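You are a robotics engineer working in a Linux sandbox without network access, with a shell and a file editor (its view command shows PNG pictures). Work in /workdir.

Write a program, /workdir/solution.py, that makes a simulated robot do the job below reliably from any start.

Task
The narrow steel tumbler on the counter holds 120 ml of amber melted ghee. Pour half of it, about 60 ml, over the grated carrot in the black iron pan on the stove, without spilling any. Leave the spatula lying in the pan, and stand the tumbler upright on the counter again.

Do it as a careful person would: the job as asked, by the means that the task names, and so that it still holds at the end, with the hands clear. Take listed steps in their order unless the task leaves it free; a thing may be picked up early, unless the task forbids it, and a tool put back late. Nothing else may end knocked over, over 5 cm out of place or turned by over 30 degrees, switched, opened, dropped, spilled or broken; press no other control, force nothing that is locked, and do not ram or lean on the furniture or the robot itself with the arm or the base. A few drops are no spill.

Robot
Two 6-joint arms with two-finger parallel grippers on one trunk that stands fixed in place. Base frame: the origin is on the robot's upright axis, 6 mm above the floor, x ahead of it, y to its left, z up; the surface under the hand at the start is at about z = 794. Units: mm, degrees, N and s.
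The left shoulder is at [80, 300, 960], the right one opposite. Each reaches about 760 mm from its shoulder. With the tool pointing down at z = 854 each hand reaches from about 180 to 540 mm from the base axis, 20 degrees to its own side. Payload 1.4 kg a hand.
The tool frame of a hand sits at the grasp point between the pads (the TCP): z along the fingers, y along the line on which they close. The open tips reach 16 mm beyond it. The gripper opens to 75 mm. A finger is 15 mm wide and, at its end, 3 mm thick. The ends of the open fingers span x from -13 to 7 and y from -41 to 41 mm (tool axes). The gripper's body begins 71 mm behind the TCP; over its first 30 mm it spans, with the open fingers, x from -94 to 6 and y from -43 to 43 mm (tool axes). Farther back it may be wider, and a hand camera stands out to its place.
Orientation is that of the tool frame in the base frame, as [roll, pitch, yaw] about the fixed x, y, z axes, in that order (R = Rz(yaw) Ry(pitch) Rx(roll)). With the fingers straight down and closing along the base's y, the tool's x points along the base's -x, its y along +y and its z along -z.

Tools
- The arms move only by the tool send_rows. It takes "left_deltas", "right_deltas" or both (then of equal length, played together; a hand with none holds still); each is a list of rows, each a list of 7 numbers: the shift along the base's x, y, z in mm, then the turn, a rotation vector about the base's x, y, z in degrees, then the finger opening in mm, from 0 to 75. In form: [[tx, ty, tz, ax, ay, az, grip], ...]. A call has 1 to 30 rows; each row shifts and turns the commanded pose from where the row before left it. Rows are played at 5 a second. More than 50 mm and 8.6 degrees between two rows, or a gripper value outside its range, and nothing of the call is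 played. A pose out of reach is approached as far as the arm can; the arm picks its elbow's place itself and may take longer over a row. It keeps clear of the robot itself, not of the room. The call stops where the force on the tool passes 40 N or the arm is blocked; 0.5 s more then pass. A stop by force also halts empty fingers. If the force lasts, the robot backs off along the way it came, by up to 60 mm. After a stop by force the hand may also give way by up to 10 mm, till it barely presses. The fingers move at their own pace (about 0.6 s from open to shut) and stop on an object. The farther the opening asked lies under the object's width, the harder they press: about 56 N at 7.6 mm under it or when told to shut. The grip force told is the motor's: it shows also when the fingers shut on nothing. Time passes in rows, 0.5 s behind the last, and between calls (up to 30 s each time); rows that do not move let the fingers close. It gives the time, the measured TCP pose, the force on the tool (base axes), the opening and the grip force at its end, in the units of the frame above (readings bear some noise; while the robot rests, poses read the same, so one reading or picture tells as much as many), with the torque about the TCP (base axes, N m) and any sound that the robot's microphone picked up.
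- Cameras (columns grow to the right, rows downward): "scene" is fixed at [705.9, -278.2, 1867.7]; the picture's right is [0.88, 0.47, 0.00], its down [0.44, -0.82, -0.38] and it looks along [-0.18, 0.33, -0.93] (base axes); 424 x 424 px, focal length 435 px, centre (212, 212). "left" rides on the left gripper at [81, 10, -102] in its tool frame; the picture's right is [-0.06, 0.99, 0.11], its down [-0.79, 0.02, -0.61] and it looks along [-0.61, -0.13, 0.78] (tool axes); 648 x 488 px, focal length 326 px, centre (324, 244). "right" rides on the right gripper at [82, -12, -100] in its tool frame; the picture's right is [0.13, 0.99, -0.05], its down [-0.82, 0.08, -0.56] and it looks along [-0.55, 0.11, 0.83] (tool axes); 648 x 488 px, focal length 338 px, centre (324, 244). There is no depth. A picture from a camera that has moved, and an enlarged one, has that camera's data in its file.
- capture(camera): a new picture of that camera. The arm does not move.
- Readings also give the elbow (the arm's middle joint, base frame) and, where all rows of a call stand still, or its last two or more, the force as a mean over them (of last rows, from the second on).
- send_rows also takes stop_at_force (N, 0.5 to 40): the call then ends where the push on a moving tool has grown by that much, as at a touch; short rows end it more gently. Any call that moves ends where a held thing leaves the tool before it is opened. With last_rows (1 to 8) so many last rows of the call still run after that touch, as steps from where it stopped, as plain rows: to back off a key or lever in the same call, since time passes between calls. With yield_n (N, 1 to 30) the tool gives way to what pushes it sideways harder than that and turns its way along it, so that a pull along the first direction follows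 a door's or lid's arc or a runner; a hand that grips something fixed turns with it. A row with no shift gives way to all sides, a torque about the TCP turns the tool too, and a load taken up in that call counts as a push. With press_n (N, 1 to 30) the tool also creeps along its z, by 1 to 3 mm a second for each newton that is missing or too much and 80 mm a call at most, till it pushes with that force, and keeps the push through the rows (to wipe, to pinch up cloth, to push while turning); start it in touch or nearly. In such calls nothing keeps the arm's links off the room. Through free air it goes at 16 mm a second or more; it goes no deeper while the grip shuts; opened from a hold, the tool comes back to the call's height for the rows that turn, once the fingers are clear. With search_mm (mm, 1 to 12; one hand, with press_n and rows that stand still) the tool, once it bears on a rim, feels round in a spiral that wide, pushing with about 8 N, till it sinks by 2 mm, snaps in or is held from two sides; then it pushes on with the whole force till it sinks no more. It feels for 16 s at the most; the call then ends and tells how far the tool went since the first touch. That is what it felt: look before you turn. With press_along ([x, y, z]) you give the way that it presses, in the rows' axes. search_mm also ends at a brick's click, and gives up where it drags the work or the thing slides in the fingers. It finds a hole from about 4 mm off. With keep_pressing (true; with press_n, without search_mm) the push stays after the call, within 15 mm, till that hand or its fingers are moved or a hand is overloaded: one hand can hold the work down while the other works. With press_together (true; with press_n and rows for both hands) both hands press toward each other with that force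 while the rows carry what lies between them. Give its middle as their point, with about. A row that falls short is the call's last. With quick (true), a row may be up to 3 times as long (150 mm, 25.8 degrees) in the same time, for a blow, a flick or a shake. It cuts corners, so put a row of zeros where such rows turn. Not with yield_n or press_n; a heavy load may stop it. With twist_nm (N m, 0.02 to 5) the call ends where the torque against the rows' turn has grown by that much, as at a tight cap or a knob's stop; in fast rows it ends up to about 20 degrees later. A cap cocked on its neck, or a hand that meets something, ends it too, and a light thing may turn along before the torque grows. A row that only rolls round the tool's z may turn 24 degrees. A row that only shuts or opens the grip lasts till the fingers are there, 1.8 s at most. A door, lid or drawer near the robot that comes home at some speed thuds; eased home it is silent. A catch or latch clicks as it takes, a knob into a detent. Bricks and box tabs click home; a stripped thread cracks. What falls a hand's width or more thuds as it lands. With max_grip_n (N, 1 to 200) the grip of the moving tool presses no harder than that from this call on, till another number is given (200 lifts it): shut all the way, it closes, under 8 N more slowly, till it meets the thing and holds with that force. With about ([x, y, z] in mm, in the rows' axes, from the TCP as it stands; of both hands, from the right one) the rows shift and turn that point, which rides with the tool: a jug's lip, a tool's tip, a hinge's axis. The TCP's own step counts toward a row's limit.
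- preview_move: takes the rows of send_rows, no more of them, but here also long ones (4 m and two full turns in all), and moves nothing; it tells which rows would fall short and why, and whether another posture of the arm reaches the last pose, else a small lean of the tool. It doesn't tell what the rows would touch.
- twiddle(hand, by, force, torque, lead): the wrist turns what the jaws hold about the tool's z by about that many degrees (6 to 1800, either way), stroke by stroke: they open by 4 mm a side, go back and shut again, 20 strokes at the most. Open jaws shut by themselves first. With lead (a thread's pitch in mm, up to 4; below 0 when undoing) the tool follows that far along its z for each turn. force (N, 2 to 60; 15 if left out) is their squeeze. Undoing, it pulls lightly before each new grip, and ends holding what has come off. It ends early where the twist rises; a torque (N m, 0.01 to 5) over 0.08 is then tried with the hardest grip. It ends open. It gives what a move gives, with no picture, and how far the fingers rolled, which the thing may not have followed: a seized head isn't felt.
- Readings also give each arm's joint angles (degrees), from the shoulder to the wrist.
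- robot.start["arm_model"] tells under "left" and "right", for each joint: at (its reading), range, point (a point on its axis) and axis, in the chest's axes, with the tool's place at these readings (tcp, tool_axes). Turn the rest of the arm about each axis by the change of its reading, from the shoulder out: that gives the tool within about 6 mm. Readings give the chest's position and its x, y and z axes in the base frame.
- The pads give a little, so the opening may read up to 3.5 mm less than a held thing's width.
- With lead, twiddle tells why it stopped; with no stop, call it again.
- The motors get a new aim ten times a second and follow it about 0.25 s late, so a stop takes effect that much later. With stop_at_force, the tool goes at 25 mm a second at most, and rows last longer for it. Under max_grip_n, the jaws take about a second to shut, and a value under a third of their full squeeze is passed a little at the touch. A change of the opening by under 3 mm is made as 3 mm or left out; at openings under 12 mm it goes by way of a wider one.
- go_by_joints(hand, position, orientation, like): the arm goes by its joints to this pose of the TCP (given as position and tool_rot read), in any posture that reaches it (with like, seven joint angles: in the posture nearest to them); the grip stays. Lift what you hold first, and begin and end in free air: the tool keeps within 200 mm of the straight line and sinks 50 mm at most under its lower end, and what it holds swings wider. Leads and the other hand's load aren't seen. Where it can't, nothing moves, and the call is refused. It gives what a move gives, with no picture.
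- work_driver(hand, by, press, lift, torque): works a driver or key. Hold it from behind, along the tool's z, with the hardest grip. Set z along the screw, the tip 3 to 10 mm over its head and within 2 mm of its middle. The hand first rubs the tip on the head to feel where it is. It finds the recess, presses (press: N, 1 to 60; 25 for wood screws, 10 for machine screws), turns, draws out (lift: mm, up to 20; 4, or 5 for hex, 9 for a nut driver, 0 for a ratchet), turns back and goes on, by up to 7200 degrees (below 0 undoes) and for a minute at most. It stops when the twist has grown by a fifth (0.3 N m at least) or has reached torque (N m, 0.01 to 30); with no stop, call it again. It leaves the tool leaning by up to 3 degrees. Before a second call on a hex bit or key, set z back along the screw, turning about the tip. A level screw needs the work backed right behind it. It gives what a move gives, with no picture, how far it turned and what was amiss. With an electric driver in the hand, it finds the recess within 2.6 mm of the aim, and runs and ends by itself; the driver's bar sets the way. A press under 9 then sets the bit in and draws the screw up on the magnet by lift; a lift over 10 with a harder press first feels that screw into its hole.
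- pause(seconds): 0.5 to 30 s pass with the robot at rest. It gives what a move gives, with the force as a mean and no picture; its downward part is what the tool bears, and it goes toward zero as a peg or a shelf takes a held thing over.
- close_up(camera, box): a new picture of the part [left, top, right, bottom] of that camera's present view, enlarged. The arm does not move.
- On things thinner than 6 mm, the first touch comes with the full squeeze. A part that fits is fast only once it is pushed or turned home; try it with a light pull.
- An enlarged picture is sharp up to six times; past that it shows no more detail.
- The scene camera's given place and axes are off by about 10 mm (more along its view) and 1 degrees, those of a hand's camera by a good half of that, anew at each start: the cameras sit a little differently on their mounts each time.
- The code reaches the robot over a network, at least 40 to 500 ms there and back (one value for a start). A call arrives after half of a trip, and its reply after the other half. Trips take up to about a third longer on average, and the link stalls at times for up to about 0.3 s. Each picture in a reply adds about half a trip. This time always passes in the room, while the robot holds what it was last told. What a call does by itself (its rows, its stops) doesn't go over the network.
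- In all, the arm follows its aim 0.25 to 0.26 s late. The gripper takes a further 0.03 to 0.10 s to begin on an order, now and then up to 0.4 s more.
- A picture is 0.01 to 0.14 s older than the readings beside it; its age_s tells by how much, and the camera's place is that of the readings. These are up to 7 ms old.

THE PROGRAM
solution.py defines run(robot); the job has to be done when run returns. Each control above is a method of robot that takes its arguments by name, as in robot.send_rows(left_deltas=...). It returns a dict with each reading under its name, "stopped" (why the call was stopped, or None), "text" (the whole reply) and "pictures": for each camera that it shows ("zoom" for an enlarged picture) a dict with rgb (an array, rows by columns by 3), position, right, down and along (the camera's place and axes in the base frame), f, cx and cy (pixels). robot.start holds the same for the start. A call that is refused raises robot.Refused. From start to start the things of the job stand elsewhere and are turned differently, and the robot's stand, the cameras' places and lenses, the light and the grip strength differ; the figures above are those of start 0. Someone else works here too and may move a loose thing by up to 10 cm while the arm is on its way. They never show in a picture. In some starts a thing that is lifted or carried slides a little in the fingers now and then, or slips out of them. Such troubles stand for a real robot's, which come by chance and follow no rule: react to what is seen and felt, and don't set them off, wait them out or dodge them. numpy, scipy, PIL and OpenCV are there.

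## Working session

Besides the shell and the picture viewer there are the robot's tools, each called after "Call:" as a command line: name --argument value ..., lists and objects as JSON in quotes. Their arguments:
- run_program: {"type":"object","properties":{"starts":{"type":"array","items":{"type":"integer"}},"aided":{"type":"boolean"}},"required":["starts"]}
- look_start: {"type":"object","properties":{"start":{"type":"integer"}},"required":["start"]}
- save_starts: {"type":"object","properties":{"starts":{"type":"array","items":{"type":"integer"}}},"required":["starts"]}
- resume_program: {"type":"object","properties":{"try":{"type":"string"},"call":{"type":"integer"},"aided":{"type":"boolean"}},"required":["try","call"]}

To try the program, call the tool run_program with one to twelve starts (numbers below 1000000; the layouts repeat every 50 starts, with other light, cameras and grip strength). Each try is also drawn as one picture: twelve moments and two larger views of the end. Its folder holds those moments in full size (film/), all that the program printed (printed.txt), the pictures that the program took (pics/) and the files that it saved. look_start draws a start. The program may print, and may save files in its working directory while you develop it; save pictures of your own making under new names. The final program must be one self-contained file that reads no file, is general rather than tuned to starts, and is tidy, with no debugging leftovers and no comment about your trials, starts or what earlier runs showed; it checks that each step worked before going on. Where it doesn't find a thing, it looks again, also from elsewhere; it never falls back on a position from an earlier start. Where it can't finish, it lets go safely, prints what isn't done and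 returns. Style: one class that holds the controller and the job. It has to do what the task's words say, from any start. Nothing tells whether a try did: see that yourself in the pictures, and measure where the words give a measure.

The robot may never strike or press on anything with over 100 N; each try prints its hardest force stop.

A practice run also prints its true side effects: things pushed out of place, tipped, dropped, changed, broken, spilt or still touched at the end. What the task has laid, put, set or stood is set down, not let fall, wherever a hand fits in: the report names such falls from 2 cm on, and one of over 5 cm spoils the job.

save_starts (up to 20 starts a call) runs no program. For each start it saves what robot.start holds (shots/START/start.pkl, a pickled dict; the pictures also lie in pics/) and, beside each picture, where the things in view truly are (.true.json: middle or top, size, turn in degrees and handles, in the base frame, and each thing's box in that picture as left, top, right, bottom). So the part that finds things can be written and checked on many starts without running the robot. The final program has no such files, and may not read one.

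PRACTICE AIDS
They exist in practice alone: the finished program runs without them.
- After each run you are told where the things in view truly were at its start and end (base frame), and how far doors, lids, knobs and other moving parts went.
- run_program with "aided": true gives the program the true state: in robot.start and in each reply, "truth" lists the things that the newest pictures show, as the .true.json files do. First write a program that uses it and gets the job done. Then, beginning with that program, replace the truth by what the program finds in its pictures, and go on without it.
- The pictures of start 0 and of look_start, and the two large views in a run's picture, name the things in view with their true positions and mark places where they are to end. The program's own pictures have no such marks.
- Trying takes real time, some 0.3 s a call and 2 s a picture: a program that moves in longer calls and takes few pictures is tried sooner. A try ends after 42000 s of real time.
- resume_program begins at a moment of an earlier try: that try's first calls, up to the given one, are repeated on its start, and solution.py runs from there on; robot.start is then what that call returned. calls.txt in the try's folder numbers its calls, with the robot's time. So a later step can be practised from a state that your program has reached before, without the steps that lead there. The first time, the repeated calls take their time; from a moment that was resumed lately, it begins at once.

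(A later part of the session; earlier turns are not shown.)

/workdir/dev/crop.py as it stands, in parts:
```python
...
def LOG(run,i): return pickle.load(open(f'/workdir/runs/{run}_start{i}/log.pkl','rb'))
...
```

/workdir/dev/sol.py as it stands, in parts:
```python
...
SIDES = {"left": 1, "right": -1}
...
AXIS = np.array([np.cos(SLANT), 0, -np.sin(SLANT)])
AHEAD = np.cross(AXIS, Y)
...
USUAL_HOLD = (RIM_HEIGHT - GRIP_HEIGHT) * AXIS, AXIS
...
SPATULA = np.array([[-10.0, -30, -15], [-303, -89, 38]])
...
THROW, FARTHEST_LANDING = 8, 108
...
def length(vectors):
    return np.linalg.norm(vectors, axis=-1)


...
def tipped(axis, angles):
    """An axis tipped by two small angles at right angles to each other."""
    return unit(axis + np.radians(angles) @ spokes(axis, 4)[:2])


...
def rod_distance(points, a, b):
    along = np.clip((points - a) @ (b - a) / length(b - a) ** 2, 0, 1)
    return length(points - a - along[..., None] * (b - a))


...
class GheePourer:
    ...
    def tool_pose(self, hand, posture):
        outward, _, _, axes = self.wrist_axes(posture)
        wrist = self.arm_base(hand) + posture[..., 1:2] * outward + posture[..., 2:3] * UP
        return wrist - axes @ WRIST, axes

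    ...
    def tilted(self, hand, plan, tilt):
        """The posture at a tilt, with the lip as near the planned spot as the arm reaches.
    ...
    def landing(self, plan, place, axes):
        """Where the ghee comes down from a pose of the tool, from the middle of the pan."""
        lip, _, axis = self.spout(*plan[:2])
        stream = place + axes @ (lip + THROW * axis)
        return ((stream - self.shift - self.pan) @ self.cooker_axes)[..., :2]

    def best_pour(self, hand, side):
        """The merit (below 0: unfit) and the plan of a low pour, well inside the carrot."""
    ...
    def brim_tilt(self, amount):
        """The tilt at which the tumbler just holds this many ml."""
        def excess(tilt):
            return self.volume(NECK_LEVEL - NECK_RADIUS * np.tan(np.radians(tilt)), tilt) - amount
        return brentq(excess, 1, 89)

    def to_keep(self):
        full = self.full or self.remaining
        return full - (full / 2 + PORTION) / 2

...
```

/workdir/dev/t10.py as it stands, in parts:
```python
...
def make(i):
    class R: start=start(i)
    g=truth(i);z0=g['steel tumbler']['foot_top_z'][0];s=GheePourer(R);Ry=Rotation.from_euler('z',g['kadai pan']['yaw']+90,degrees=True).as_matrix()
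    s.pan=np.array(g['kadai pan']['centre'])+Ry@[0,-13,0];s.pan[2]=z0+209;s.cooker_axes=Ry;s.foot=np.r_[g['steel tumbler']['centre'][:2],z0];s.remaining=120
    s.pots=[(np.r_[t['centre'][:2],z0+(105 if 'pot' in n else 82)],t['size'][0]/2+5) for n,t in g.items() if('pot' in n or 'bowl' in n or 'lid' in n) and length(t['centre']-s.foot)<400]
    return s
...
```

```bash
cd /workdir/dev; sed -n 800,1100p sol.py; cat wrap.py
```

```text
                rim, axis = self.see_standing(15)
                miss = rim - (RIM_HEIGHT - GRIP_HEIGHT - step[1]) * axis - step[0] * AHEAD
                if abs(miss[1]) < 2.5 and length(miss) < 6:
                    break
            if abs(miss[1]) > 5 or length(miss) > 10:
                raise RuntimeError("the fingers do not line up with the tumbler")
        self.shift = self.stand - self.foot
        self.held, self.squeeze = (rim, axis), 0
        self.play(hand, np.zeros((4, 6)), max_grip_n=GRIP_FORCE)
        # Fingers told to shut would drive the tapered tumbler up; at a set width they cradle it.
        self.squeeze = max(self.reply[hand + "_finger_gap"] - 3, 0)
        self.play(hand, np.zeros((2, 6)))
        self.remaining = self.see_held()[1]
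        self.full = self.full or self.remaining
        self.move(hand, self.beside(hand, self.stand, roll, 0, LIFT), settle=2)
        self.see_held()

    def carry_to(self, foot, roll):
        """Bring the tumbler upright to just above a place on the counter."""
        self.foot, self.stand = foot, foot + self.shift
        self.travel(self.hand, self.beside(self.hand, self.stand, roll, 0, LIFT + 14))

    def aim_over_carrot(self, side):
        """Bring the lip over the carrot, just short of pouring."""
        hand, onset, views = self.hand, self.brim_tilt(self.remaining), []
        self.travel(hand, self.tilted(hand, self.pour_plan(side), onset - 26))
        for tilt in (onset - 17, onset - 10, onset - 4):
            self.reply = self.robot.pause(seconds=1)
            self.lean = np.cross(self.see_held()[0], self.read_pose(hand)[1][2])
            views.append(self.view_of_pan())
            self.see_pan(views)
            self.plan = self.pour_plan(side)
            self.move(hand, self.tilted(hand, self.plan, tilt), 8, settle=1)

    def pour_plan(self, side):
        merit, plan = self.best_pour(self.hand, side)
        if merit < 0:
            raise RuntimeError("the lip cannot be brought over the carrot")
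        return plan

    def let_run(self):
        """Tilt by steps until the gauge shows what is to be kept."""
        hand, keep = self.hand, self.to_keep()
        tilt, last = self.brim_tilt(self.remaining) - 4, self.brim_tilt(keep) + 1.5
        before = np.inf
        for _ in range(40):
            upward, amount = self.see_held()
            if amount < keep - CLINGING or tilt > last + 6:
                return
            lacking = min(last - angle(upward, self.held[1]), last + 1 - tilt)
            if lacking > 0.6 or before - amount < 1:
                tilt += np.clip(0.7 * lacking, 0.5, 4)
                self.move(hand, self.tilted(hand, self.plan, tilt), 6)
            else:
                self.reply = self.robot.pause(seconds=0.5)
            if length(self.landing(self.plan, *self.read_pose(hand))) > FARTHEST_LANDING + 8:
                raise RuntimeError("the lip is not well over the carrot")
            before = amount

    def stop_running(self):
        """Tilt back over the carrot and let the last drop fall there."""
        plan, self.plan = (*self.plan[:3], self.plan[3] + 8 * UP), None
        onset = self.brim_tilt(self.remaining)
        for tilt in (onset + 3, onset - 4):
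            self.move(self.hand, self.tilted(self.hand, plan, tilt), 12)
        self.reply = self.robot.pause(seconds=2)
        self.move(self.hand, self.tilted(self.hand, plan, onset - 14))

    def pour(self, side):
        """Pour, gauge the tumbler upright over the counter, and top up if too little has run."""
        at_counter = self.shift, self.lean
        place = self.best_place((self.hand, side))
        for _ in range(3):
            if self.poured_enough() or not self.sits_well():
                return
            try:
                self.aim_over_carrot(side)
                self.let_run()
            finally:
                if self.plan:
                    self.stop_running()
                self.shift, self.lean = at_counter
            self.carry_to(*place)
            self.remaining = self.see_held()[1]

    def poured_enough(self):
        return self.full is not None and self.remaining < self.to_keep() + 6

    def set_down(self):
        """Lower the tumbler until the counter bears it, let go and see that it stands."""
        hand, roll = self.hand, self.posture(self.hand)[5]
        self.move(hand, self.beside(hand, self.stand, roll, 0, LIFT), settle=1)
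        lags = []
        for above in range(LIFT - 4, -33, -4):
            self.drive(hand, self.beside(hand, self.stand, roll, 0, above) + self.sag[hand], 4)
            lags.append(self.read_pose(hand)[0][2] - above)
            if lags[-1] - min(lags) > 9:
                break
        else:
            raise RuntimeError("the counter is not felt under the tumbler")
        self.let_go()
        self.see_standing(20)

    def let_go(self):
        self.held = None
        self.play(self.hand, np.zeros((4, 6)))
        self.sag[self.hand] = self.aim[self.hand] - self.posture(self.hand)

    def withdraw(self):
        """Draw the open fingers back along their length and park the arm."""
        hand = self.hand
        if self.stand is not None:
            place, axes = self.read_pose(hand)
            rise = self.stand[2] + GRIP_HEIGHT + APPROACH[0][1] - place[2]
            for part in (0.4, 1) if rise > 10 else ():
                point = part * rise * (AHEAD * APPROACH[0][0] / APPROACH[0][1] - AXIS)
                self.move(hand, self.posture_for(hand, point, place, axes[2], self.posture(hand)[5]))
        self.travel(hand, self.parked[hand])
        self.hand = self.stand = None
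        self.shift, self.lean = np.zeros(3), np.zeros(3)

    def work(self):
        """One round: pour if an arm that reaches the pan can take the tumbler, else move it there."""
        ways = list(itertools.product(SIDES, (-1, 1)))
        grasps = {way: self.best_grasp(*way, self.foot) for way in ways}
        merits = {way: self.best_pour(*way)[0] for way in ways}
        pourers = [way for way in ways if merits[way] > max(0, max(merits.values()) - 20)]
        if not pourers:
            raise RuntimeError("no arm reaches over the carrot")
        pourer = max(pourers, key=lambda way: grasps[way][0] + 0.2 * merits[way])
        taker = max(ways, key=lambda way: grasps[way][0])
        if grasps[pourer][0] >= min(ENOUGH_ROOM, grasps[taker][0] - 3):
            taker = pourer
        if grasps[taker][0] < 0:
            raise RuntimeError("there is no room to take the tumbler")
        self.pick_up(taker[0], grasps[taker][1])
        if taker == pourer:
            self.pour(pourer[1])
        else:
            places = [self.best_place(taker, way) for way in pourers]
            self.carry_to(*max(zip(places, pourers), key=lambda pair: self.best_grasp(*pair[1], pair[0][0])[0])[0])
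            self.see_held()
        self.set_down()
        self.withdraw()

    def make_safe(self):
        """After a failed step: stand the tumbler on the counter and take the hand away."""
        if self.held is not None and self.grips():
            self.carry_to(*self.best_place((self.hand, np.sign(self.aim[self.hand][5]))))
            with contextlib.suppress(RuntimeError):
                self.remaining = self.see_held()[1]
            self.set_down()
        elif self.held is not None:
            self.let_go()
        if self.hand:
            self.withdraw()

    def run(self):
        for rounds_left in range(ROUNDS, -3, -1):
            try:
                self.make_safe()
                self.survey()
                if self.poured_enough() or rounds_left <= 0:
                    return self.report(True)
                self.work()
            except (RuntimeError, self.robot.Refused) as trouble:
                print(f"Trouble: {trouble}.")
        return self.report(False)

    def report(self, stands):
        poured = self.full - self.remaining if self.full else 0
        if stands and self.poured_enough() and self.remaining > self.to_keep() - 12:
            print(f"Done: about {poured:.0f} of {self.full:.0f} ml are poured, and the tumbler stands.")
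        else:
            print(f"Not done: about {poured:.0f} ml are poured where {PORTION} ml were asked, and the "
                  f"tumbler {'stands' if stands else 'is not seen to stand'} on the counter.")


def run(robot):
    GheePourer(robot).run()


def run(robot):
    import pickle, time, traceback
    np.set_printoptions(precision=1, suppress=True, linewidth=250)
    log, lines, stack = [('start', robot.start)], [], ['-']
    class Proxy:
        start, Refused = robot.start, robot.Refused
        def __getattr__(s, name):
            def call(**kw):
                r = getattr(robot, name)(**kw); r = dict(r); r['args'] = kw
                log.append((stack[-1], r)); return r
            return call
    job = GheePourer(Proxy())
    def short(v):
        if isinstance(v, (tuple, list)): return '(' + ' '.join(map(short, v)) + ')'
        if isinstance(v, dict): return 'pic'
        if isinstance(v, float): return '%.2f' % v
        if isinstance(v, np.ndarray) and v.shape == (3,) and abs(length(v) - 1) < 1e-6: return 'u' + str(np.degrees([v @ AHEAD, v[1], v @ AXIS]))
        return str(v)
    def spy(name, tag):
        f = getattr(job, name)
        def g(*a, **k):
            if tag: stack.append(name)
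            r = 'raised'
            try:
                r = f(*a, **k); return r
            finally:
                if tag: stack.pop()
                x = ''
                if name in ('move', 'drive'):
                    x = f"err {job.read_pose(a[0])[0] - job.tool_pose(a[0], a[1])[0]} sag {job.sag[a[0]]}" + (f" room {job.room(a[0], job.posture(a[0]), job.held is not None):.0f}" if job.foot is not None else '')
                if name.startswith('see'): x = f"stand {job.stand} shift {job.shift} lean {np.degrees(job.lean)} gap {job.reply[job.hand + '_finger_gap']}"
                if name == 'survey': x = f"pan {job.pan} foot {job.foot} pots {short(job.pots)}"
                if name == 'see_pan': x += f" score {job.pan_score:.0f}"; a = ()
                if name == 'gauge':
                    log[-1][1]['gauge'] = (name, a, r, job.held); a = ()
                    tr = {t['name']: t for t in log[-1][1].get('truth') or []}.get('steel tumbler', {})
                    if r and r != 'raised': x = f"tilt {angle(r[1], r[2]):.1f} true {tr.get('tilt')}" + (f" land {job.landing(job.plan, *job.read_pose(job.hand))}" if job.plan else ''); r = (np.array([r[0] @ AHEAD, r[0][1], r[0] @ AXIS]), r[1], r[3])
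                if name == 'find_ring': a = ()
                if not (name == 'drive' and stack[-1] == 'move') and not (name == 'find_ring' and stack[-1] not in ('see_over_pan', 'find_pan', 'pick_up')):
                    lines.append(f"{len(log) - 1} t{job.reply['time']:.0f} {name}{short(a)} -> {short(r) if r is not None else ''} {x}")
        setattr(job, name, g)
    for n in 'move survey find_pan search_counter see_standing see_held see_pan let_run aim_over_carrot set_down pick_up withdraw travel'.split(): spy(n, True)
    for n in 'drive gauge find_ring calibrate best_pour best_place'.split(): spy(n, False)
    try:
        job.run()
    finally:
        pickle.dump(log, open('log.pkl', 'wb')); open('trace.txt', 'w').write('\n'.join(lines) + '\n')
```

```bash
cd /workdir/dev; cat ed.py t10.py sm.py dg.py crop.py data.py tr.sh ev.py; ls ../ ; ls ../runs 2>/dev/null | tail -20
```

```text
import re
def rd(): return open('/workdir/dev/sol.py').read()
def wr(s): open('/workdir/dev/sol.py','w').write(s)
def rep(a,b,n=1):
    s=rd(); assert s.count(a)>=1,('missing',a); assert n!=1 or s.count(a)==1,('many',a); wr(s.replace(a,b))
def method(name,text):
    s=rd(); m=re.search(r'(    @staticmethod\n)?    def %s\(.*?(?=\n    @static|\n    def |\n    # [A-Z][^\n]*\n\n|\n\ndef run)'%name,s,re.S); assert m,name
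    wr(s[:m.start()]+(text.strip('\n')+'\n' if text else '')+s[m.end()+(0 if text else 1):])
import sys,time
from data import *
from sol import *
np.set_printoptions(precision=0,suppress=True,linewidth=200)
def make(i):
    class R: start=start(i)
    g=truth(i);z0=g['steel tumbler']['foot_top_z'][0];s=GheePourer(R);Ry=Rotation.from_euler('z',g['kadai pan']['yaw']+90,degrees=True).as_matrix()
    s.pan=np.array(g['kadai pan']['centre'])+Ry@[0,-13,0];s.pan[2]=z0+209;s.cooker_axes=Ry;s.foot=np.r_[g['steel tumbler']['centre'][:2],z0];s.remaining=120
    s.pots=[(np.r_[t['centre'][:2],z0+(105 if 'pot' in n else 82)],t['size'][0]/2+5) for n,t in g.items() if('pot' in n or 'bowl' in n or 'lid' in n) and length(t['centre']-s.foot)<400]
    return s
if __name__=='__main__':
  for i in range(40):
    s=make(i);t=time.time();o=[]
    for h in SIDES:
        for sd in(-1,1):
            r,roll=s.best_grasp(h,sd,s.foot);m,p=s.best_pour(h,sd)
            o.append(f"{h[0]}{roll} {max(r,-99):.0f}"+(f" P{m:.0f} {p[1]},{p[2]} {(p[3]-s.pan)@s.cooker_axes}" if m>-20 else ''))
    print(i,' | '.join(o))
  print(time.time()-t)
# compact summary of the pours
import sys,re
for i in sys.argv[2:]:
    o=[];rooms=[]
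    for l in open(f'/workdir/runs/{sys.argv[1]}_start{i}/trace.txt'):
        l=re.sub(r'\s+',' ',l).replace('[ ','[').replace(' ]',']');k=l.split()[0]
        n=lambda s:','.join('%.0f'%float(x) for x in s.split())
        m=re.search(r'gauge\(\) -> \(\[(.*?)\] u\[(.*?)\] (\S+)\) tilt (\S+) true (\S+)(?: land \[(.*?)\])?',l)
        if m: g=m
        elif 'gauge()' in l: o.append(f'{k}:NONE')
        if 'see_held' in l and 'raised' not in l:
            o.append(f"{float(g[3]):.0f}@{float(g[4]):.0f}/{g[5]}" if float(g[4])>15 else f"H{k}<{n(g[1])}|{n(g[2])[:-3]}>{float(g[3]):.0f}")
            if g[6]: land=n(g[6])
        if 'let_run' in l: o.append(f'land {land} <{n(g[1])}>')
        m=re.search(r'see_pan.*shift \[(.*?)\].*score (\d+)',l)
        if m: o.append(f'P[{n(m[1])}]{m[2]}')
        m=re.search(r'best_pour\((\S+ \S+)\) -> \((\S+)',l)
        if m and o and o[-1][0]=='P': o.append(f'm{float(m[2]):.0f}')
        m=re.search(r'pick_up\((.*?)\)',l)
        if m: o.append(f'({m[1]} sh {sh})')
        m=re.search(r'see_held.*shift \[(.*?)\]',l)
        if m: sh=n(m[1])
        elif 'survey' in l: sh=''
        m=re.search(r'room (-?\d+)',l)
        if m: rooms.append((int(m[1]),int(k)))
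        if 'raised' in l: o.append(k+':!'+l.split()[2].split('(')[0])
    print(i,':',' '.join(o),'rooms',sorted(rooms)[:3],'\n')
# replay the gauge on logged pictures and draw it:  dg.py run:start:call ...
from crop import *
class G(GheePourer):
    def __init__(s): s.d={}
    def ghee_edge(s,*a): s.d[1]=r=GheePourer.ghee_edge(*a); return r
    def trace_ring(s,*a): s.d[0]=r=GheePourer.trace_ring(*a); return r
    def floor_seam(s,*a): s.d[2]=r=super().floor_seam(*a); return r
if __name__=='__main__':
  ims=[];lab=[]
  for a in sys.argv[1:]:
    run,i,k=a.split(':');e=LOG(run,int(i))[int(k)][1];name,args,res,held=e['gauge'];s=G();r=s.gauge(*args);p=args[0]
    rim,axis=r[:2] if r else args[1:3]
    c=project(p,rim);R=int(length(project(p,rim+42*spokes(axis,8))-c).max());k=310/(2*R)
    im=cv2.warpAffine((255*(p['rgb']/255)**.6).astype(np.uint8),np.array([[k,0,155-k*c[0]],[0,k,155-k*c[1]]]),(310,310))
    for j,P in s.d.items():
        for u,v in (P-c)*k+155: cv2.circle(im,(int(u+.5),int(v+.5)),j!=1,((255,0,0),(0,255,255),(0,0,255))[j],-1) if 0 else cv2.circle(im,(int(u+.5),int(v+.5)),int(j!=1),((255,0,0),(0,255,255),(0,0,255))[j],-1)
    ims.append(im);lab.append(a+(f' {angle(r[1],r[2]):.0f} {r[3]:.0f}' if r else ' none'))
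  sheet(ims,'s.png',min(6,len(ims)),310,310,lab)
from sol import *
from data import *
from sheet import sheet
import sys
np.set_printoptions(precision=1,suppress=True,linewidth=200)
import functools
@functools.cache
def LOG(run,i): return pickle.load(open(f'/workdir/runs/{run}_start{i}/log.pkl','rb'))
if __name__=='__main__':
  ims=[];lab=[]
  for a in sys.argv[2:]:
    i,k=map(int,a.split(':'));L=LOG(sys.argv[1],i)
    name,args,res,held=L[k][1]['gauge'];p=args[0];im=(255*(p['rgb']/255)**.8).astype(np.uint8).copy()
    rim,axis=USUAL_HOLD if held else args[1:3]
    c=project(p,rim);r=int(length(project(p,rim+48*spokes(axis,4)[0])-c));ims.append(cv2.getRectSubPix(im,(2*r,2*r),tuple(c)));lab.append(a)
  sheet(ims,'s.png',min(len(ims),5),360,360,lab)
import pickle,glob,json,numpy as np
def logs(run):
    out={}
    for f in sorted(glob.glob(f'/workdir/runs/{run}_start*/log.pkl')):
        out[int(f.split('start')[1].split('/')[0].split('_')[0])]=pickle.load(open(f,'rb'))
    return dict(sorted(out.items()))
def pics(L,tag): return [list(r['pictures'].values())[0] for t,r in L if t==tag and r.get('pictures')]
def truth(i): return {x['name']:x for x in json.load(open(f'/workdir/shots/{i}/pics/000_scene.true.json'))['things']}
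def start(i): return pickle.load(open(f'/workdir/shots/{i}/start.pkl','rb'))
#!/bin/bash
# tr.sh RUN START pattern [from to]
awk -v a=${4:-0} -v b=${5:-9999} '$1>=a && $1<=b' ../runs/$1_start$2/trace.txt | grep -E "$3" | sed -E 's/ +/ /g; s/\[ /[/g; s/ \]/]/g; s/sag \[[^]]*\]//; s/\(\) ->//' | cut -c1-190
from crop import *
for i in sys.argv[2:]:
  L=LOG(sys.argv[1],int(i));out=[];gap={'left':75,'right':75};seen={}
  for k,(t,r) in enumerate(L):
    if any('deltas' in a or 'seconds' in a for a in r.get('args',())):
        for h in gap:
            g=r[h+'_finger_gap']
            if abs(g-gap[h])>.2: out.append(f"{k}{h[0]} {g}/{r[h+'_grip_force']:.0f}" if g<72 else '/')
            gap[h]=g
    for x in r.get('truth') or []:
        if x['name'] in('kadai pan','steel spatula'):
            c=np.array(x['centre']+[x['yaw']]);n=x['name'][6:9]
            if n in seen and abs(c-seen[n]).max()>1: out.append(f"[{k} {n} {c-seen[n]}]")
            seen[n]=c
  print(i,':',' '.join(out))
dev
pics
runs
shots
solution.py
start0
006_start34
006_start36
006_start4
006_start5
006_start9
007_start10
008_start10
008_start3
009_start1
009_start12
009_start16
009_start3
009_start35
009_start4
010_start1
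010_start12
010_start3
010_start35
011_start3
011_start35
```

```bash
cd /workdir/dev; for r in "010 1" "011 3" "010 12"; do echo == $r; grep -E "see_pan|best_pour|aim_over|let_run| move" ../runs/${r% *}_start${r#* }/trace.txt | sed -E 's/ +/ /g; s/\[ /[/g; s/ \]/]/g' | awk '/see_pan/{p=1} p{print; n++} n>16{exit}' | cut -c1-220; done; python t10.py
```

```text
== 010 1
33 t51 see_pan() -> stand [457. -49.5 794.] shift [13.4 -1.1 -2.4] lean [4.5 2.2 3.2] gap 60.7 score 45
33 t51 best_pour(right -1) -> (-71.07 (-1 92 -20 [701.4 -17.3 1082.4])) 
33 t51 aim_over_carrot(-1) -> raised 
34 t54 move(right [38. 391.3 1280.4 56.9 -35.5 -115.] 20) -> err [-1.7 0.2 9.] sag [-0.1 -1.3 5.8 -2. -1.2 -0.1] room 88
35 t57 move(right [59.4 455.1 1168. 58.9 -36.2 -115.] 20) -> err [-0.7 -4.2 3.4] sag [0.1 1.8 2.3 -2. -1.6 -0.1] room 142
36 t60 move(right [49.8 411.4 967.6 75.1 -42. -115.] 20) -> err [-1.8 4. -1.4] sag [-0.2 2.5 3.4 -1.3 -1.9 -0.] room 49
38 t62 move(right [49.7 411.3 954.2 75.5 -41.9 -115.1]) -> err [-1.2 0.9 -0.4] sag [-0.3 2.9 3.7 -1.3 -1.8 0.] room 52
48 t74 move(right [54. 391.1 977.7 74.1 -42.9 -115.1]) -> err [1.8 -3.9 -9.3] sag [0.1 -0.9 1.7 -0.4 -0.6 0.] room 62
49 t77 move(right [60.8 351.8 1040.3 74. -42.9 -115.2]) -> err [1.6 -1.3 -2.5] sag [0.2 -1.8 4.2 -0.7 -0.2 -0.] room 67
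50 t81 move(right [34.8 234.9 1102.8 69. -26.9 -71.5] 35) -> err [1.6 3.3 5.5] sag [-0.4 -1.4 1.6 0.3 0.4 0.1] room 89
51 t83 move(right [17.1 240.4 1132.8 66.8 -20.5 -54.4] 35) -> err [-4.2 -1.4 -2.5] sag [-0.4 1. 3.4 -0.2 0.4 0.3] room 112
52 t86 move(right [-30. 250. 1200. 60. 0. 0.] 35) -> err [0.1 -0.1 1.9] sag [-0.2 1.8 2.1 0.1 0.1 0.2] room 168
55 t86 best_pour(left -1) -> (-49.75 (-1 92 -20 [703.6 2.3 1072.4])) 
55 t86 best_pour(left 1) -> (-5.54 (1 92 -20 [702.4 -17.7 1082.4])) 
55 t86 best_pour(right -1) -> (41.96 (-1 92 -20 [691.8 -27.1 1102.4])) 
55 t86 best_pour(right 1) -> (38.74 (1 85 -20 [711.2 -38.3 1102.4])) 
56 t90 move(right [-12.6 239.2 1173.6 59.6 0.3 0.] 35) -> err [-0.1 -1.2 2.3] sag [0.2 0.8 0. -0.2 -0.2 0.2] room 144
== 011 3
75 t110 see_pan() -> stand [328.2 -55.1 824.] shift [-13.6 -5.8 20.9] lean [-2.1 -3. 0.8] gap 61.0 score 39
75 t110 best_pour(left -1) -> (78.78 (-1 78 -20 [698.3 187.9 1138.1])) 
77 t115 move(left [1.3 414.5 1269.5 41. -21.6 -115.] 8) -> err [0.8 -0.8 0.8] sag [0.2 -1.3 6.2 -2.8 -0.6 -0.4] room 65
79 t117 see_pan() -> stand [328.2 -55.1 824.] shift [-16.1 -4.3 22.9] lean [-1.7 -2.2 0.6] gap 61.0 score 21
79 t117 best_pour(left -1) -> (80.60 (-1 78 -20 [708.3 187.5 1128.1])) 
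81 t122 move(left [-0.3 459.2 1245.9 36.8 -12.8 -115.] 8) -> err [1.5 0.3 -1.] sag [-0.2 -1.6 8.4 -3. -0.4 -0.4] room 36
83 t124 see_pan() -> stand [328.2 -55.1 824.] shift [-16.6 -3.8 23.9] lean [-7.3 -1.9 -3.5] gap 60.3 score 14
83 t124 best_pour(left -1) -> (84.57 (-1 78 -20 [708.3 187.5 1138.1])) 
84 t130 move(left [-4.7 492.7 1234.5 28. 9.2 -115.] 8) -> err [-0.2 -0.5 -1.3] sag [-0.3 -1.9 8.7 -3.3 0.3 -0.3] room 31
84 t130 aim_over_carrot(-1) -> 
86 t133 move(left [-6.7 497.1 1231.3 26.7 17.3 -115.] 6) -> err [2.9 -1.8 -8.] sag [-0.2 -5.1 13.3 -4. 0.3 -0.2] room 27
88 t136 move(left [-7.4 495.3 1230.3 24.6 20. -112.1] 6) -> err [2.8 -0.5 -10.3] sag [-0.2 -8.4 18.7 -5. 0.3 -0.1] room 28
90 t139 move(left [-7.4 494.5 1230. 22.2 20. -108.7] 6) -> err [0.4 -0.8 0.9] sag [-0.1 -8.5 18.9 -4.7 0.2 -0.] room 38
92 t141 move(left [-7.4 493.9 1229.7 21. 20. -106.6] 6) -> err [0.4 -0.5 3.1] sag [-0.1 -8.5 17.7 -4.3 0.1 0.1] room 40
94 t143 move(left [-7.5 493.7 1230.8 20.5 20. -106.] 6) -> err [-0. 0.2 1.1] sag [-0. -8.4 17. -4.2 0. 0.2] room 41
96 t145 move(left [-7.4 493.8 1228.9 19.9 20. -104.9] 6) -> err [-0.8 1.4 2.8] sag [-0.1 -7.6 15. -4.1 0.1 0.1] room 41
97 t145 let_run() -> 
== 010 12
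31 t44 see_pan() -> stand [395.7 -16.5 805.4] shift [2.6 -27.2 22.4] lean [-6.4 -0.5 -6.5] gap 62.7 score 32
31 t44 best_pour(left 1) -> (59.63 (1 85 -20 [663.1 80.7 1112.1])) 
33 t49 move(left [-34. 430.7 1241.4 46.3 26.6 115.] 8) -> err [1.4 -1.2 0.7] sag [-0.4 0.2 6.1 -2.7 0.8 -0.] room 55
35 t50 see_pan() -> stand [395.7 -16.5 805.4] shift [-22.4 -21.2 36.9] lean [-4. -1.4 -4.7] gap 62.7 score 22
35 t50 best_pour(left 1) -> (82.82 (1 85 -20 [673.1 90.7 1112.1])) 
37 t55 move(left [-32.3 466.5 1234.1 37.3 19. 115.] 8) -> err [-0.5 -1. -1.2] sag [0.2 -0.2 7.7 -2.9 0.2 0.1] room 44
39 t56 see_pan() -> stand [395.7 -16.5 805.4] shift [-22.4 -21.2 36.9] lean [-1.5 -2.3 -3.9] gap 62.7 score 15
39 t56 best_pour(left 1) -> (84.27 (1 78 -20 [673.1 80.7 1112.1])) 
40 t61 move(left [-30.7 490. 1225.5 33.9 5.1 115.] 8) -> err [-0.1 -0.2 -0.6] sag [0.3 -0.5 7.9 -3.1 -0.1 0.1] room 37
40 t61 aim_over_carrot(1) -> 
42 t63 move(left [-29.5 498. 1222.5 31.7 -0.2 115.] 6) -> err [1.3 1.1 -3.8] sag [0.2 -1.6 10. -3.5 -0.1 0.2] room 35
44 t66 move(left [-28. 499.3 1223.4 29.3 -7.2 115.] 6) -> err [2.6 -0.5 -16.2] sag [0.2 -5.2 19.4 -4.7 -0.1 0.3] room 30
46 t70 move(left [-25. 493.3 1222.6 28. -20. 113.8] 6) -> err [1.5 -0.5 1.6] sag [0.3 -6.1 18.6 -4.6 -0.6 0.2] room 52
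48 t72 move(left [-25. 492.4 1223.5 26.8 -20. 112.1] 6) -> err [1.3 -0.6 2.8] sag [0.3 -7. 17.1 -4.3 -0.6 0.1] room 55
50 t73 move(left [-24.9 492.3 1222.8 24.9 -20. 109.2] 6) -> err [-0.1 -0. 1.] sag [0.2 -6.8 17. -4.1 -0.3 -0.1] room 54
51 t73 let_run() -> 
52 t76 move(left [-28. 492.4 1232.2 30.9 -7.8 115.] 12) -> err [-1.6 5.1 15.9] sag [-0.2 -2. 8.3 -2.5 0.2 0.4] room 63
0 l-115 20 P78 78,-20 [-60.  30. 100.] | l115 25 P84 85,-20 [-40.  40.  90.] | r-79 26 | r115 38
1 l-115 29 P30 85,-20 [-80.  40.  90.] | l115 33 P34 85,-20 [-60.  20.  90.] | r-115 40 P57 85,-20 [-70.  10.  90.] | r115 -24 P57 85,-20 [-60.   0.  90.]
2 l-115 20 P71 78,-20 [-70.  30.  90.] | l107 -18 P78 85,-20 [-50.  40.  90.] | r-63 -11 P-13 92,-20 [-50.  40.  70.] | r103 40 P-15 92,-5 [ -0. -70.  70.]
3 l-115 -25 P86 78,-20 [-50.  30.  90.] | l95 -18 P84 85,-20 [-50.  20. 100.] | r-63 -12 | r91 40
4 l-115 -26 P78 78,-20 [-50.  30. 110.] | l111 6 P89 78,-20 [-50.  20.  90.] | r-63 23 P33 92,-20 [-70.  20.  80.] | r115 -7 P30 85,-20 [-90. -10.  90.]
5 l-115 -99 | l115 -99 | r-83 40 P83 78,-20 [-50.  30.  90.] | r87 40 P83 85,-20 [-50.  20. 100.]
6 l-115 -29 P68 78,-20 [-50.  30. 100.] | l115 37 P84 85,-20 [-50.  30.  90.] | r-83 40 | r115 40
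7 l-115 -8 P81 78,-20 [-50.  30. 110.] | l115 40 P88 78,-20 [-50.  20.  90.] | r-115 40 | r115 -2
8 l-115 -2 P83 70,-20 [-50.  20.  90.] | l111 -10 P88 78,-20 [-50.  20.  90.] | r-63 -4 | r115 40
9 l-115 40 P74 78,-20 [-60.  30. 100.] | l115 -44 P85 85,-20 [-40.  40.  90.] | r-115 -44 P32 92,-20 [-70.  20.  80.] | r103 16 P28 92,-5 [  0. -70.  90.]
10 l-115 40 P78 78,-20 [-50.  30. 100.] | l115 -10 P88 78,-20 [-50.  20.  90.] | r-115 -10 P31 92,-20 [-70.  20.  80.] | r115 40 P30 92,-5 [ -0. -70.  90.]
11 l-115 -4 P55 78,-20 [-70.  30.  90.] | l115 40 P69 85,-20 [-60.  30.  90.] | r-115 40 P21 92,-20 [-40.  50.  90.] | r115 40 P17 92,-5 [ -0. -70.  80.]
12 l-115 13 P86 70,-20 [-50.  30.  90.] | l115 16 P89 78,-20 [-50.  20.  90.] | r-87 18 P53 85,-20 [ 0. 70. 90.] | r115 3 P53 85,-20 [-60.   0.  90.]
13 l-115 40 P65 78,-20 [-60.  30.  90.] | l111 1 P76 85,-20 [-50.  30.  90.] | r-67 5 P45 92,-20 [-70.  20.  90.] | r115 40 P42 85,-20 [-70.  -0.  90.]
14 l-71 40 P79 85,-20 [-50.  30.  90.] | l67 40 P74 85,-20 [-60.  -0.  90.] | r-115 -99 | r115 -99
15 l-95 -21 P87 70,-20 [-50.  30.  90.] | l99 40 P89 70,-20 [-50.  20.  90.] | r-115 25 | r115 40
16 l-115 28 P75 78,-20 [-60.  30. 100.] | l79 30 P85 85,-20 [-40.  40.  90.] | r-79 31 | r115 24
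17 l-115 2 P71 78,-20 [-70.  30.  90.] | l99 17 P77 85,-20 [-50.  40.  90.] | r-67 23 | r115 40
18 l-115 -25 P65 78,-20 [-60.  30.  90.] | l115 19 P75 85,-20 [-50.  30.  90.] | r-67 33 P-17 92,-20 [-10.  70.  70.] | r111 40
19 l-115 9 P34 85,-20 [-70.  40.  90.] | l115 14 P39 85,-20 [-60.  20.  90.] | r-67 30 P62 85,-20 [ 0. 60. 90.] | r107 40 P62 85,-20 [-60.  -0.  90.]
20 l-115 -34 P76 78,-20 [-50.  30. 100.] | l115 -22 P86 85,-20 [-40.  40.  90.] | r-79 40 | r115 40
21 l-115 40 P58 85,-20 [-80.  30. 100.] | l115 -44 P60 85,-20 [-60.  40.  90.] | r-115 -44 | r75 40
22 l-95 -33 P80 78,-20 [-50.  30. 100.] | l111 25 P86 78,-20 [-50.  20.  90.] | r-71 34 | r115 40
23 l-115 40 P79 85,-20 [-50.  30. 100.] | l111 40 P78 85,-20 [-60.  10. 100.] | r-115 -71 | r115 -71
24 l-115 40 P70 85,-20 [-50.  30.  90.] | l71 22 P56 85,-20 [-80.  10. 100.] | r-115 19 | r115 40
25 l-115 -20 P81 78,-20 [-50.  30. 110.] | l107 -21 P89 78,-20 [-50.  20.  90.] | r-75 -17 P35 92,-20 [-60.  30.  80.] | r75 40 P32 92,-5 [  0. -70.  90.]
26 l-115 24 P86 70,-20 [-50.  30.  90.] | l115 -2 P89 70,-20 [-50.  20.  90.] | r-67 -3 | r115 40
27 l-115 34 P78 78,-20 [-60.  30. 100.] | l115 28 P84 78,-20 [-50.  20.  90.] | r-99 39 | r115 -27
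28 l-107 -32 P67 78,-20 [-70.  30.  90.] | l115 -18 P81 85,-20 [-50.  30.  90.] | r-63 18 | r75 36
29 l-115 -56 | l115 -56 | r-87 40 P73 85,-20 [-60.  20.  90.] | r115 40 P74 85,-20 [-70.  10.  90.]
30 l-115 -15 P74 78,-20 [-60.  30.  90.] | l115 40 P81 85,-20 [-40.  40.  90.] | r-115 40 | r115 40
31 l-115 -9 P55 78,-20 [-60.  30.  90.] | l111 31 P69 85,-20 [-60.  30.  90.] | r-75 40 P27 92,-20 [ 0. 70. 80.] | r115 40 P22 92,-5 [ -0. -70.  90.]
32 l-115 40 P68 85,-20 [-50.  30.  90.] | l107 -28 P57 85,-20 [-80. -10.  90.] | r-115 -29 | r75 2
33 l-115 40 P80 78,-20 [-50.  30. 100.] | l115 -40 P86 78,-20 [-50.  20.  90.] | r-115 -40 | r103 40
34 l-115 40 P80 78,-20 [-50.  30. 110.] | l115 -4 P89 78,-20 [-50.  20.  90.] | r-115 -4 | r115 40
35 l-115 -99 | l115 -99 P-12 92,-20 [-70.  20.  70.] | r-71 40 P65 85,-20 [-60.  20.  90.] | r67 40 P65 85,-20 [-60.  -0.  90.]
36 l-115 40 P-1 85,-20 [-80.  40.  70.] | l71 13 P13 92,-20 [-70.  20.  80.] | r-71 13 P65 85,-20 [-60.  20.  90.] | r115 14 P65 85,-20 [-70.  -0.  90.]
37 l-115 16 P66 78,-20 [-70.  30.  90.] | l103 19 P74 85,-20 [-60.  40.  90.] | r-67 25 P23 92,-20 [-90.  10.  90.] | r115 40 P23 92,-5 [ -0. -70.  90.]
38 l-107 -14 P79 78,-20 [-60.  30.  90.] | l111 -16 P80 85,-20 [-50.  20. 100.] | r-79 -12 | r87 32
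39 l-115 40 P73 78,-20 [-50.  30. 100.] | l115 -24 P84 85,-20 [-40.  40.  90.] | r-115 -24 | r103 40
0.45542240142822266
```

```bash
cd /workdir/dev; cat > t25.py <<'E'
from t10 import *
rng=np.random.default_rng(1)
for i in [1,11,13,14,18,19,21,24,29,31,32,35,36,37,3]:
    s=make(i);ways=list(itertools.product(SIDES,(-1,1)));m={w:s.best_pour(*w)[0] for w in ways}
    o=[]
    for w in ways:
        if m[w]<=max(m.values())-20: continue
        ms=[];rm=[];of=[]
        for k in range(16):
            s.shift=rng.normal(size=3)*[10,10,8]+[0,0,15];s.lean=np.radians(rng.normal(size=3)*2.5);s.sag[w[0]]=np.array([0,-2,10,-3.2,0,0])
            s.held=(USUAL_HOLD[0]+AXIS*rng.uniform(-2,12)+AHEAD*rng.normal()*2,tipped(AXIS,rng.normal(size=2)*2))
            mm,p=s.best_pour(*w);ms.append(max(mm,-99))
        s.shift=np.zeros(3);s.lean=np.zeros(3);s.sag[w[0]]*=0;s.held=None
        o.append(f"{w[0][0]}{w[1]} {m[w]:.0f} {np.sort(ms)[[0,1,3,8]]}")
    print(i,' | '.join(o),flush=True)
E
time python t25.py
```

```text
1 r-1 57 [-99. -80.  35.  46.] | r1 57 [-99. -15.  28.  40.]
11 l-1 55 [-49. -32.  23.  51.] | l1 69 [-67.  33.  43.  63.]
13 l-1 65 [ 9. 16. 45. 53.] | l1 76 [-27.  -8.  57.  70.]
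14 l-1 79 [32. 44. 58. 72.] | l1 74 [11. 44. 55. 70.]
18 l-1 65 [26. 35. 42. 60.] | l1 75 [31. 34. 46. 62.]
19 r-1 62 [-86. -30.  36.  51.] | r1 62 [-50.   3.  52.  59.]
21 l-1 58 [-20. -19.  35.  44.] | l1 60 [-84. -28. -10.  57.]
24 l-1 70 [-88. -42.  33.  62.] | l1 56 [14. 15. 21. 45.]
29 r-1 73 [21. 32. 39. 65.] | r1 74 [12. 35. 54. 59.]
31 l-1 55 [ 2.  8. 14. 33.] | l1 69 [-85. -54.  -6.  44.]
32 l-1 68 [-99. -68.  47.  63.] | l1 57 [-99. -99.  27.  55.]
35 r-1 65 [ 8. 23. 49. 58.] | r1 65 [-99.  11.  37.  55.]
36 r-1 65 [-58.  13.  26.  49.] | r1 65 [10. 25. 38. 55.]
37 l-1 66 [-47.  30.  41.  61.] | l1 74 [25. 45. 47. 56.]
3 l-1 86 [25. 71. 73. 81.] | l1 84 [36. 45. 56. 75.]
real	1m3.203s
user	1m0.694s
sys	0m2.608s
```

```bash
cd /workdir/dev; cat > t26.py <<'E'
from t10 import *
import sol
def bp(self,hand,side,H,S,Z=(60,121)):
        local = np.mgrid[-90:1:10, -70:71:10, Z[0]:Z[1]:10].reshape(3, -1).T.astype(float)
        local = local[abs(length(local[:, :2]) - 72) < 20]
        spots = self.pan + local @ self.cooker_axes.T
        onset = self.brim_tilt(self.remaining)
        tilts = onset - 3, onset + 3, self.brim_tilt(self.to_keep()) + 2
        best = -np.inf, None
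        for heading, swing in itertools.product(H,S):
            plan = side, heading, swing, spots
            way = np.array([self.tilted(hand, plan, tilt) for tilt in tilts])
            landings = self.landing(plan, *self.tool_pose(hand, way[1:]))
            off_middle = length(landings).max(0)
            off_spatula = rod_distance(landings, *SPATULA[:, :2]).min(0)
            fit = np.flatnonzero((off_middle < FARTHEST_LANDING) & (off_spatula > 38))
            if not len(fit): continue
            room = self.room(hand, way[:, fit], True).min(0)
            merit = (100 - 0.3 * (local[fit, 2] - 60) - 0.015 * (off_middle[fit] - 45) ** 2
                     - 0.1 * np.maximum(32 - room, 0) ** 2 - 0.5 * np.maximum(60 - off_spatula[fit], 0))
            if merit.max() > best[0]:
                k=merit.argmax();j=fit[k]
                best = merit.max(), f"h{heading} s{swing} z{local[j,2]:.0f} off{off_middle[j]:.0f} sp{off_spatula[j]:.0f} rm{room[k]:.0f}"
        return f"{best[0]:.0f} {best[1]}"
if __name__=='__main__':
 rng=np.random.default_rng(1)
 for i,w in [(1,('right',-1)),(21,('left',1)),(31,('left',1)),(32,('left',-1)),(35,('right',1))]:
    s=make(i)
    for k in range(20):
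        s.shift=rng.normal(size=3)*[10,10,8]+[0,0,15];s.lean=np.radians(rng.normal(size=3)*2.5);s.sag[w[0]]=np.array([0,-2,10,-3.2,0,0])
        s.held=(USUAL_HOLD[0]+AXIS*rng.uniform(-2,12)+AHEAD*rng.normal()*2,tipped(AXIS,rng.normal(size=2)*2))
        if s.best_pour(*w)[0]<15:
            print(i,s.shift,np.degrees(s.lean),bp(s,*w,(60,70,78,85,92),(-20,-5,10)),'||',bp(s,*w,range(60,111,4),(-35,-20,-10,0,10),(40,121)))
E
time python t26.py
```

```text
1 [ 21. -11.  12.] [5. 2. 2.] -inf None || -224 h92 s-35 z50 off103 sp38 rm-19
1 [12. -3.  9.] [2. 1. 2.] -80 h92 s-20 z70 off104 sp38 rm-2 || -78 h88 s-35 z70 off103 sp38 rm-2
1 [ 9. -2. 10.] [1. 2. 2.] 14 h92 s-20 z90 off104 sp38 rm20 || 15 h88 s-35 z90 off103 sp38 rm20
1 [5. 2. 8.] [ 7.  2. -3.] -71 h92 s-20 z70 off104 sp38 rm-0 || -25 h96 s-35 z80 off106 sp38 rm9
21 [ 1. -2. 17.] [-4.  5. -2.] -10 h92 s-20 z80 off107 sp76 rm10 || -10 h92 s-35 z80 off107 sp76 rm10
21 [11.  0. 19.] [-3.  2. -0.] 15 h92 s-20 z80 off108 sp77 rm18 || 15 h92 s-35 z80 off108 sp76 rm18
21 [ 21. -17.  11.] [ 3. -3. -3.] -36 h85 s-20 z80 off108 sp90 rm5 || -22 h80 s-35 z80 off108 sp80 rm8
21 [ 7.  8. 14.] [-1. -0. -4.] -9 h85 s-20 z80 off106 sp88 rm10 || -8 h84 s-35 z80 off106 sp90 rm10
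31 [ 9. -3. 15.] [-1. -2. -0.] 14 h92 s-20 z90 off108 sp67 rm19 || 26 h88 s-35 z90 off108 sp78 rm25
32 [-9.  7. 30.] [1. 1. 5.] 8 h92 s10 z90 off108 sp51 rm18 || 17 h88 s0 z90 off108 sp58 rm20
32 [-9.  5.  6.] [4. 1. 4.] 5 h85 s10 z90 off108 sp56 rm16 || 8 h88 s10 z90 off107 sp58 rm16
32 [13. -0. 17.] [-1. -3.  1.] -10 h85 s-20 z80 off106 sp62 rm10 || -9 h88 s10 z80 off107 sp59 rm11
35 [38. -0. 12.] [1. 2. 1.] -44 h92 s-20 z70 off108 sp38 rm5 || -44 h92 s-35 z70 off108 sp38 rm5
35 [ 14. -13.   7.] [-3.  1.  0.] 10 h92 s-20 z90 off105 sp38 rm19 || 10 h88 s-35 z90 off107 sp38 rm21
real	0m16.463s
user	0m16.136s
sys	0m0.459s
```

```bash
cd /workdir/dev; cat mkset.py; cat t24.py; python - <<'E'
from crop import *
L=LOG('011',3)
for k in (75,83,97):
    print([t for t in L[k][1]['truth'] if t['name'] in('steel tumbler','kadai pan')])
print(L[96][1]['text'])
E
python sm.py 010 1 3 12 35; python sm.py 011 3 35
```

```text
# collect all rim pictures: (label, kind, picture, near, axis, extra)
from crop import *
import glob,re
out=[]
for f in sorted(glob.glob('/workdir/runs/0*_start*/log.pkl')):
    run,i=re.search(r'runs/(\d+)_start(\d+)',f).groups()
    if int(run)<8: continue
    L=pickle.load(open(f,'rb'))
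    class R: start=L[0][1]
    s=GheePourer(R);held=None;hand=None;lastk=-5
    for k,(t,r) in enumerate(L):
        if 'left_position' in r and not (r.get('args') or {}).get('camera'): s.reply=r
        tr={x['name']:x for x in r.get('truth') or []}.get('steel tumbler')
        if 'gauge' in r:
            name,args,res,h=r['gauge'];cam=r['args']['camera']
            if cam!='scene': hand=cam;held=h
            out.append(dict(lab=f'{run}:{i}:{k}',kind='scene' if cam=='scene' else 'tilted' if 'tilted' in name else 'held' if h else 'stand',pic=args[0],args=args[1:],held=h,res=res,truth=tr,gap=s.reply[(hand or 'left')+'_finger_gap'],pose=s.read_pose(hand or 'left'),hand=hand,t=s.reply['time']))
        elif t=='see_over_pan':
            out.append(dict(lab=f'{run}:{i}:{k}',kind='over',pic=r['pictures']['zoom'],held=held,truth=tr,pose=s.read_pose(hand),hand=hand,gap=s.reply[hand+'_finger_gap'],t=s.reply['time']))
pickle.dump(out,open('set.pkl','wb'))
import collections;print(collections.Counter(d['kind'] for d in out))
from crop import *
import time
D={d['lab']:d for d in pickle.load(open('set.pkl','rb'))};s=GheePourer.__new__(GheePourer);rs=np.random.default_rng(0)
for seq in('008:10:29 32 35','008:3:213 216 219','009:12:31 35 39','009:12:150 155 159','009:4:203 207','009:35:31 36 40','009:35:102 106 109','009:16:29','009:3:74 77 82'):
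    pre,ks=seq.rsplit(':',1);i=int(pre[4:]);T=truth(i)['kadai pan'];views=[];s.hand=0
    s.pan=np.array([T['centre'][0],T['centre'][1]-15,truth(i)['steel tumbler']['foot_top_z'][0]+209]);s.shift=rs.normal(size=3)*12+[0,0,15];o=''
    for k in ks.split():
        d=D[pre+':'+k];s.picture=p=d['pic'];place,axes=d['pose'];s.read_pose=lambda h:d['pose']
        rim,axis,up,ml=s.gauge(p,*USUAL_HOLD,20,.45,axes[2]);s.held=rim,axis;s.lean=np.cross(up,axes[2])
        views.append(s.view_of_pan());s.see_pan(views);o+=f" {s.shift-(place+axes@(rim-48*axis)-d['truth']['centre'])} {s.pan_score:.0f}"
    print(seq,o)
[{'name': 'steel tumbler', 'centre': [547.0, 193.0, 1183.0], 'size': [74.0, 72.0, 98.0], 'yaw': 39.0, 'tilt': 29, 'foot_top_z': [1122.0, 1244.0]}, {'name': 'kadai pan', 'centre': [754.0, 151.0, 1005.0], 'size': [331.0, 303.0, 140.0], 'yaw': -93.0, 'tilt': 2, 'foot_top_z': [926.0, 1083.0]}]
[{'name': 'steel tumbler', 'centre': [656.0, 220.0, 1134.0], 'size': [74.0, 72.0, 98.0], 'yaw': 46.0, 'tilt': 38, 'foot_top_z': [1073.0, 1196.0]}, {'name': 'kadai pan', 'centre': [754.0, 151.0, 1005.0], 'size': [331.0, 303.0, 140.0], 'yaw': -93.0, 'tilt': 2, 'foot_top_z': [926.0, 1083.0]}]
[{'name': 'steel tumbler', 'centre': [723.0, 231.0, 1145.0], 'size': [74.0, 72.0, 98.0], 'yaw': 58.0, 'tilt': 69, 'foot_top_z': [1092.0, 1198.0]}, {'name': 'kadai pan', 'centre': [754.0, 151.0, 1005.0], 'size': [331.0, 303.0, 140.0], 'yaw': -93.0, 'tilt': 2, 'foot_top_z': [926.0, 1083.0]}]
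time: 144.6
left_position: [714.1, 232.9, 1184.3]
left_tool_rot: [-108.7, -7.5, -73.7]
left_wrist_force: [15.4, -2.4, 6.1]
left_moment: [-0.06, 0.14, 0.03]
left_finger_gap: 60.3
left_grip_force: 16.0
left_joint angles: [7.3, 39.7, 0.0, 42.3, 27.7, 110.0, 104.9]
left_elbow: [247.0, 276.2, 1162.9]
right_position: [313.5, -447.6, 1034.5]
right_tool_rot: [179.8, 29.8, 149.8]
right_wrist_force: [-2.4, 2.3, -2.0]
right_moment: [0.01, -0.03, 0.0]
right_finger_gap: 75.1
right_grip_force: 0.0
right_joint angles: [-30.3, -12.2, 0.0, 105.3, 57.1, 89.8, 0.0]
right_elbow: [29.0, -282.0, 1218.1]
left joints allow a turn about the tool's z of: [20.0, -10.0]
chest position: [0.0, -0.1, 959.9]
chest axes: [[1.0, 0.0, 0.0], [0.0, 1.0, 0.0], [0.0, 0.0, 1.0]]
1 : H24<-1,0,36|0,-1>120 H28<-1,-0,36|0,-1>120 (right -115 sh -6,2,-2) 121@26/25 P[13,-1,-2]45 m-71 33:!aim_over_carrot H37<-1,0,42|-0,-1>119 H70<-1,0,35|1,-0>120 H74<-0,0,35|1,-0>120 (right -115 sh -6,2,-2) 119@22/23 P[4,-8,-26]36 m49 120@32/36 P[7,-9,-29]25 m54 119@43/45 P[-0,-7,-23]19 m54 118@47/50 118@52/54 114@54/56 94@60/61 73@64/65 62@66/67 55@67/68 land -58,12 <-2,-1,47> H109<-1,-1,46|-1,-1>59 rooms [(18, 92), (30, 77), (31, 88)] 

3 : H22<-0,0,36|0,0>119 H26<0,0,36|0,0>119 (right 111 sh -17,-18,-2) H30<0,0,35|0,0>119 H64<0,0,34|1,-1>116 H68<-0,1,34|1,-1>116 (left -115 sh -19,-38,17) 117@30/27 P[-7,-16,16]40 m80 118@37/32 P[-14,-11,24]24 m76 120@36/39 P[-7,-16,16]18 m87 120@50/53 115@54/58 96@60/62 77@64/65 68@65/67 57@67/69 50@68/69 land -54,23 <-4,0,38> H104<-2,0,47|-4,0>51 rooms [(25, 87), (25, 89), (27, 13)] 

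12 : H22<-0,1,35|1,0>118 H26<0,1,35|1,0>118 (left 115 sh -11,-3,14) 119@26/23 P[3,-27,22]32 m60 115@32/32 P[-22,-21,37]22 m83 116@40/42 P[-22,-21,37]15 m84 113@49/50 113@52/54 108@42/57 80@61/64 64@61/66 54@64/68 land -49,27 <-0,2,39> H59<2,1,43|-3,1>61 rooms [(19, 13), (21, 25), (25, 15)] 

35 : H22<-1,-0,37|0,0>119 H26<-0,-0,37|0,0>120 (right -67 sh -14,-30,12) 119@24/25 P[-6,-34,-6]26 m84 121@32/36 P[-3,-48,-3]20 m88 120@43/46 P[-5,-46,-2]14 m87 120@48/51 116@52/55 103@57/59 79@62/64 64@64/67 55@67/69 land -42,30 <1,-1,24> H58<8,-0,53|2,1>59 rooms [(26, 51), (26, 70), (27, 43)] 

3 : H23<1,1,36|1,1>119 H27<1,0,36|1,1>119 (right 111 sh -17,-18,-1) H31<1,1,35|1,1>119 H66<0,-0,36|1,-1>117 H70<0,-0,36|1,-1>117 (left -115 sh -19,-38,15) 118@33/29 P[-14,-6,21]39 m79 118@36/31 P[-16,-4,23]21 m81 120@34/38 P[-17,-4,24]14 m85 119@50/53 112@55/58 92@60/62 75@64/65 64@66/67 58@66/68 54@67/69 land -54,24 <1,1,45> H105<0,-0,46|-1,-0>56 rooms [(27, 13), (27, 58), (27, 86)] 

35 : H23<-0,-1,35|1,-0>119 H27<-0,-1,30|1,-1>119 (right -67 sh -14,-31,12) 124@27/26 P[-5,-27,9]31 m56 120@30/33 P[-8,-45,-6]16 m79 119@43/45 P[-1,-46,-6]11 m75 118@49/51 116@52/55 100@59/60 84@62/63 65@66/67 58@66/68 52@67/69 land -59,2 <-3,-1,44> H60<1,-0,48|-6,1>57 rooms [(27, 45), (28, 41), (28, 43)] 
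```

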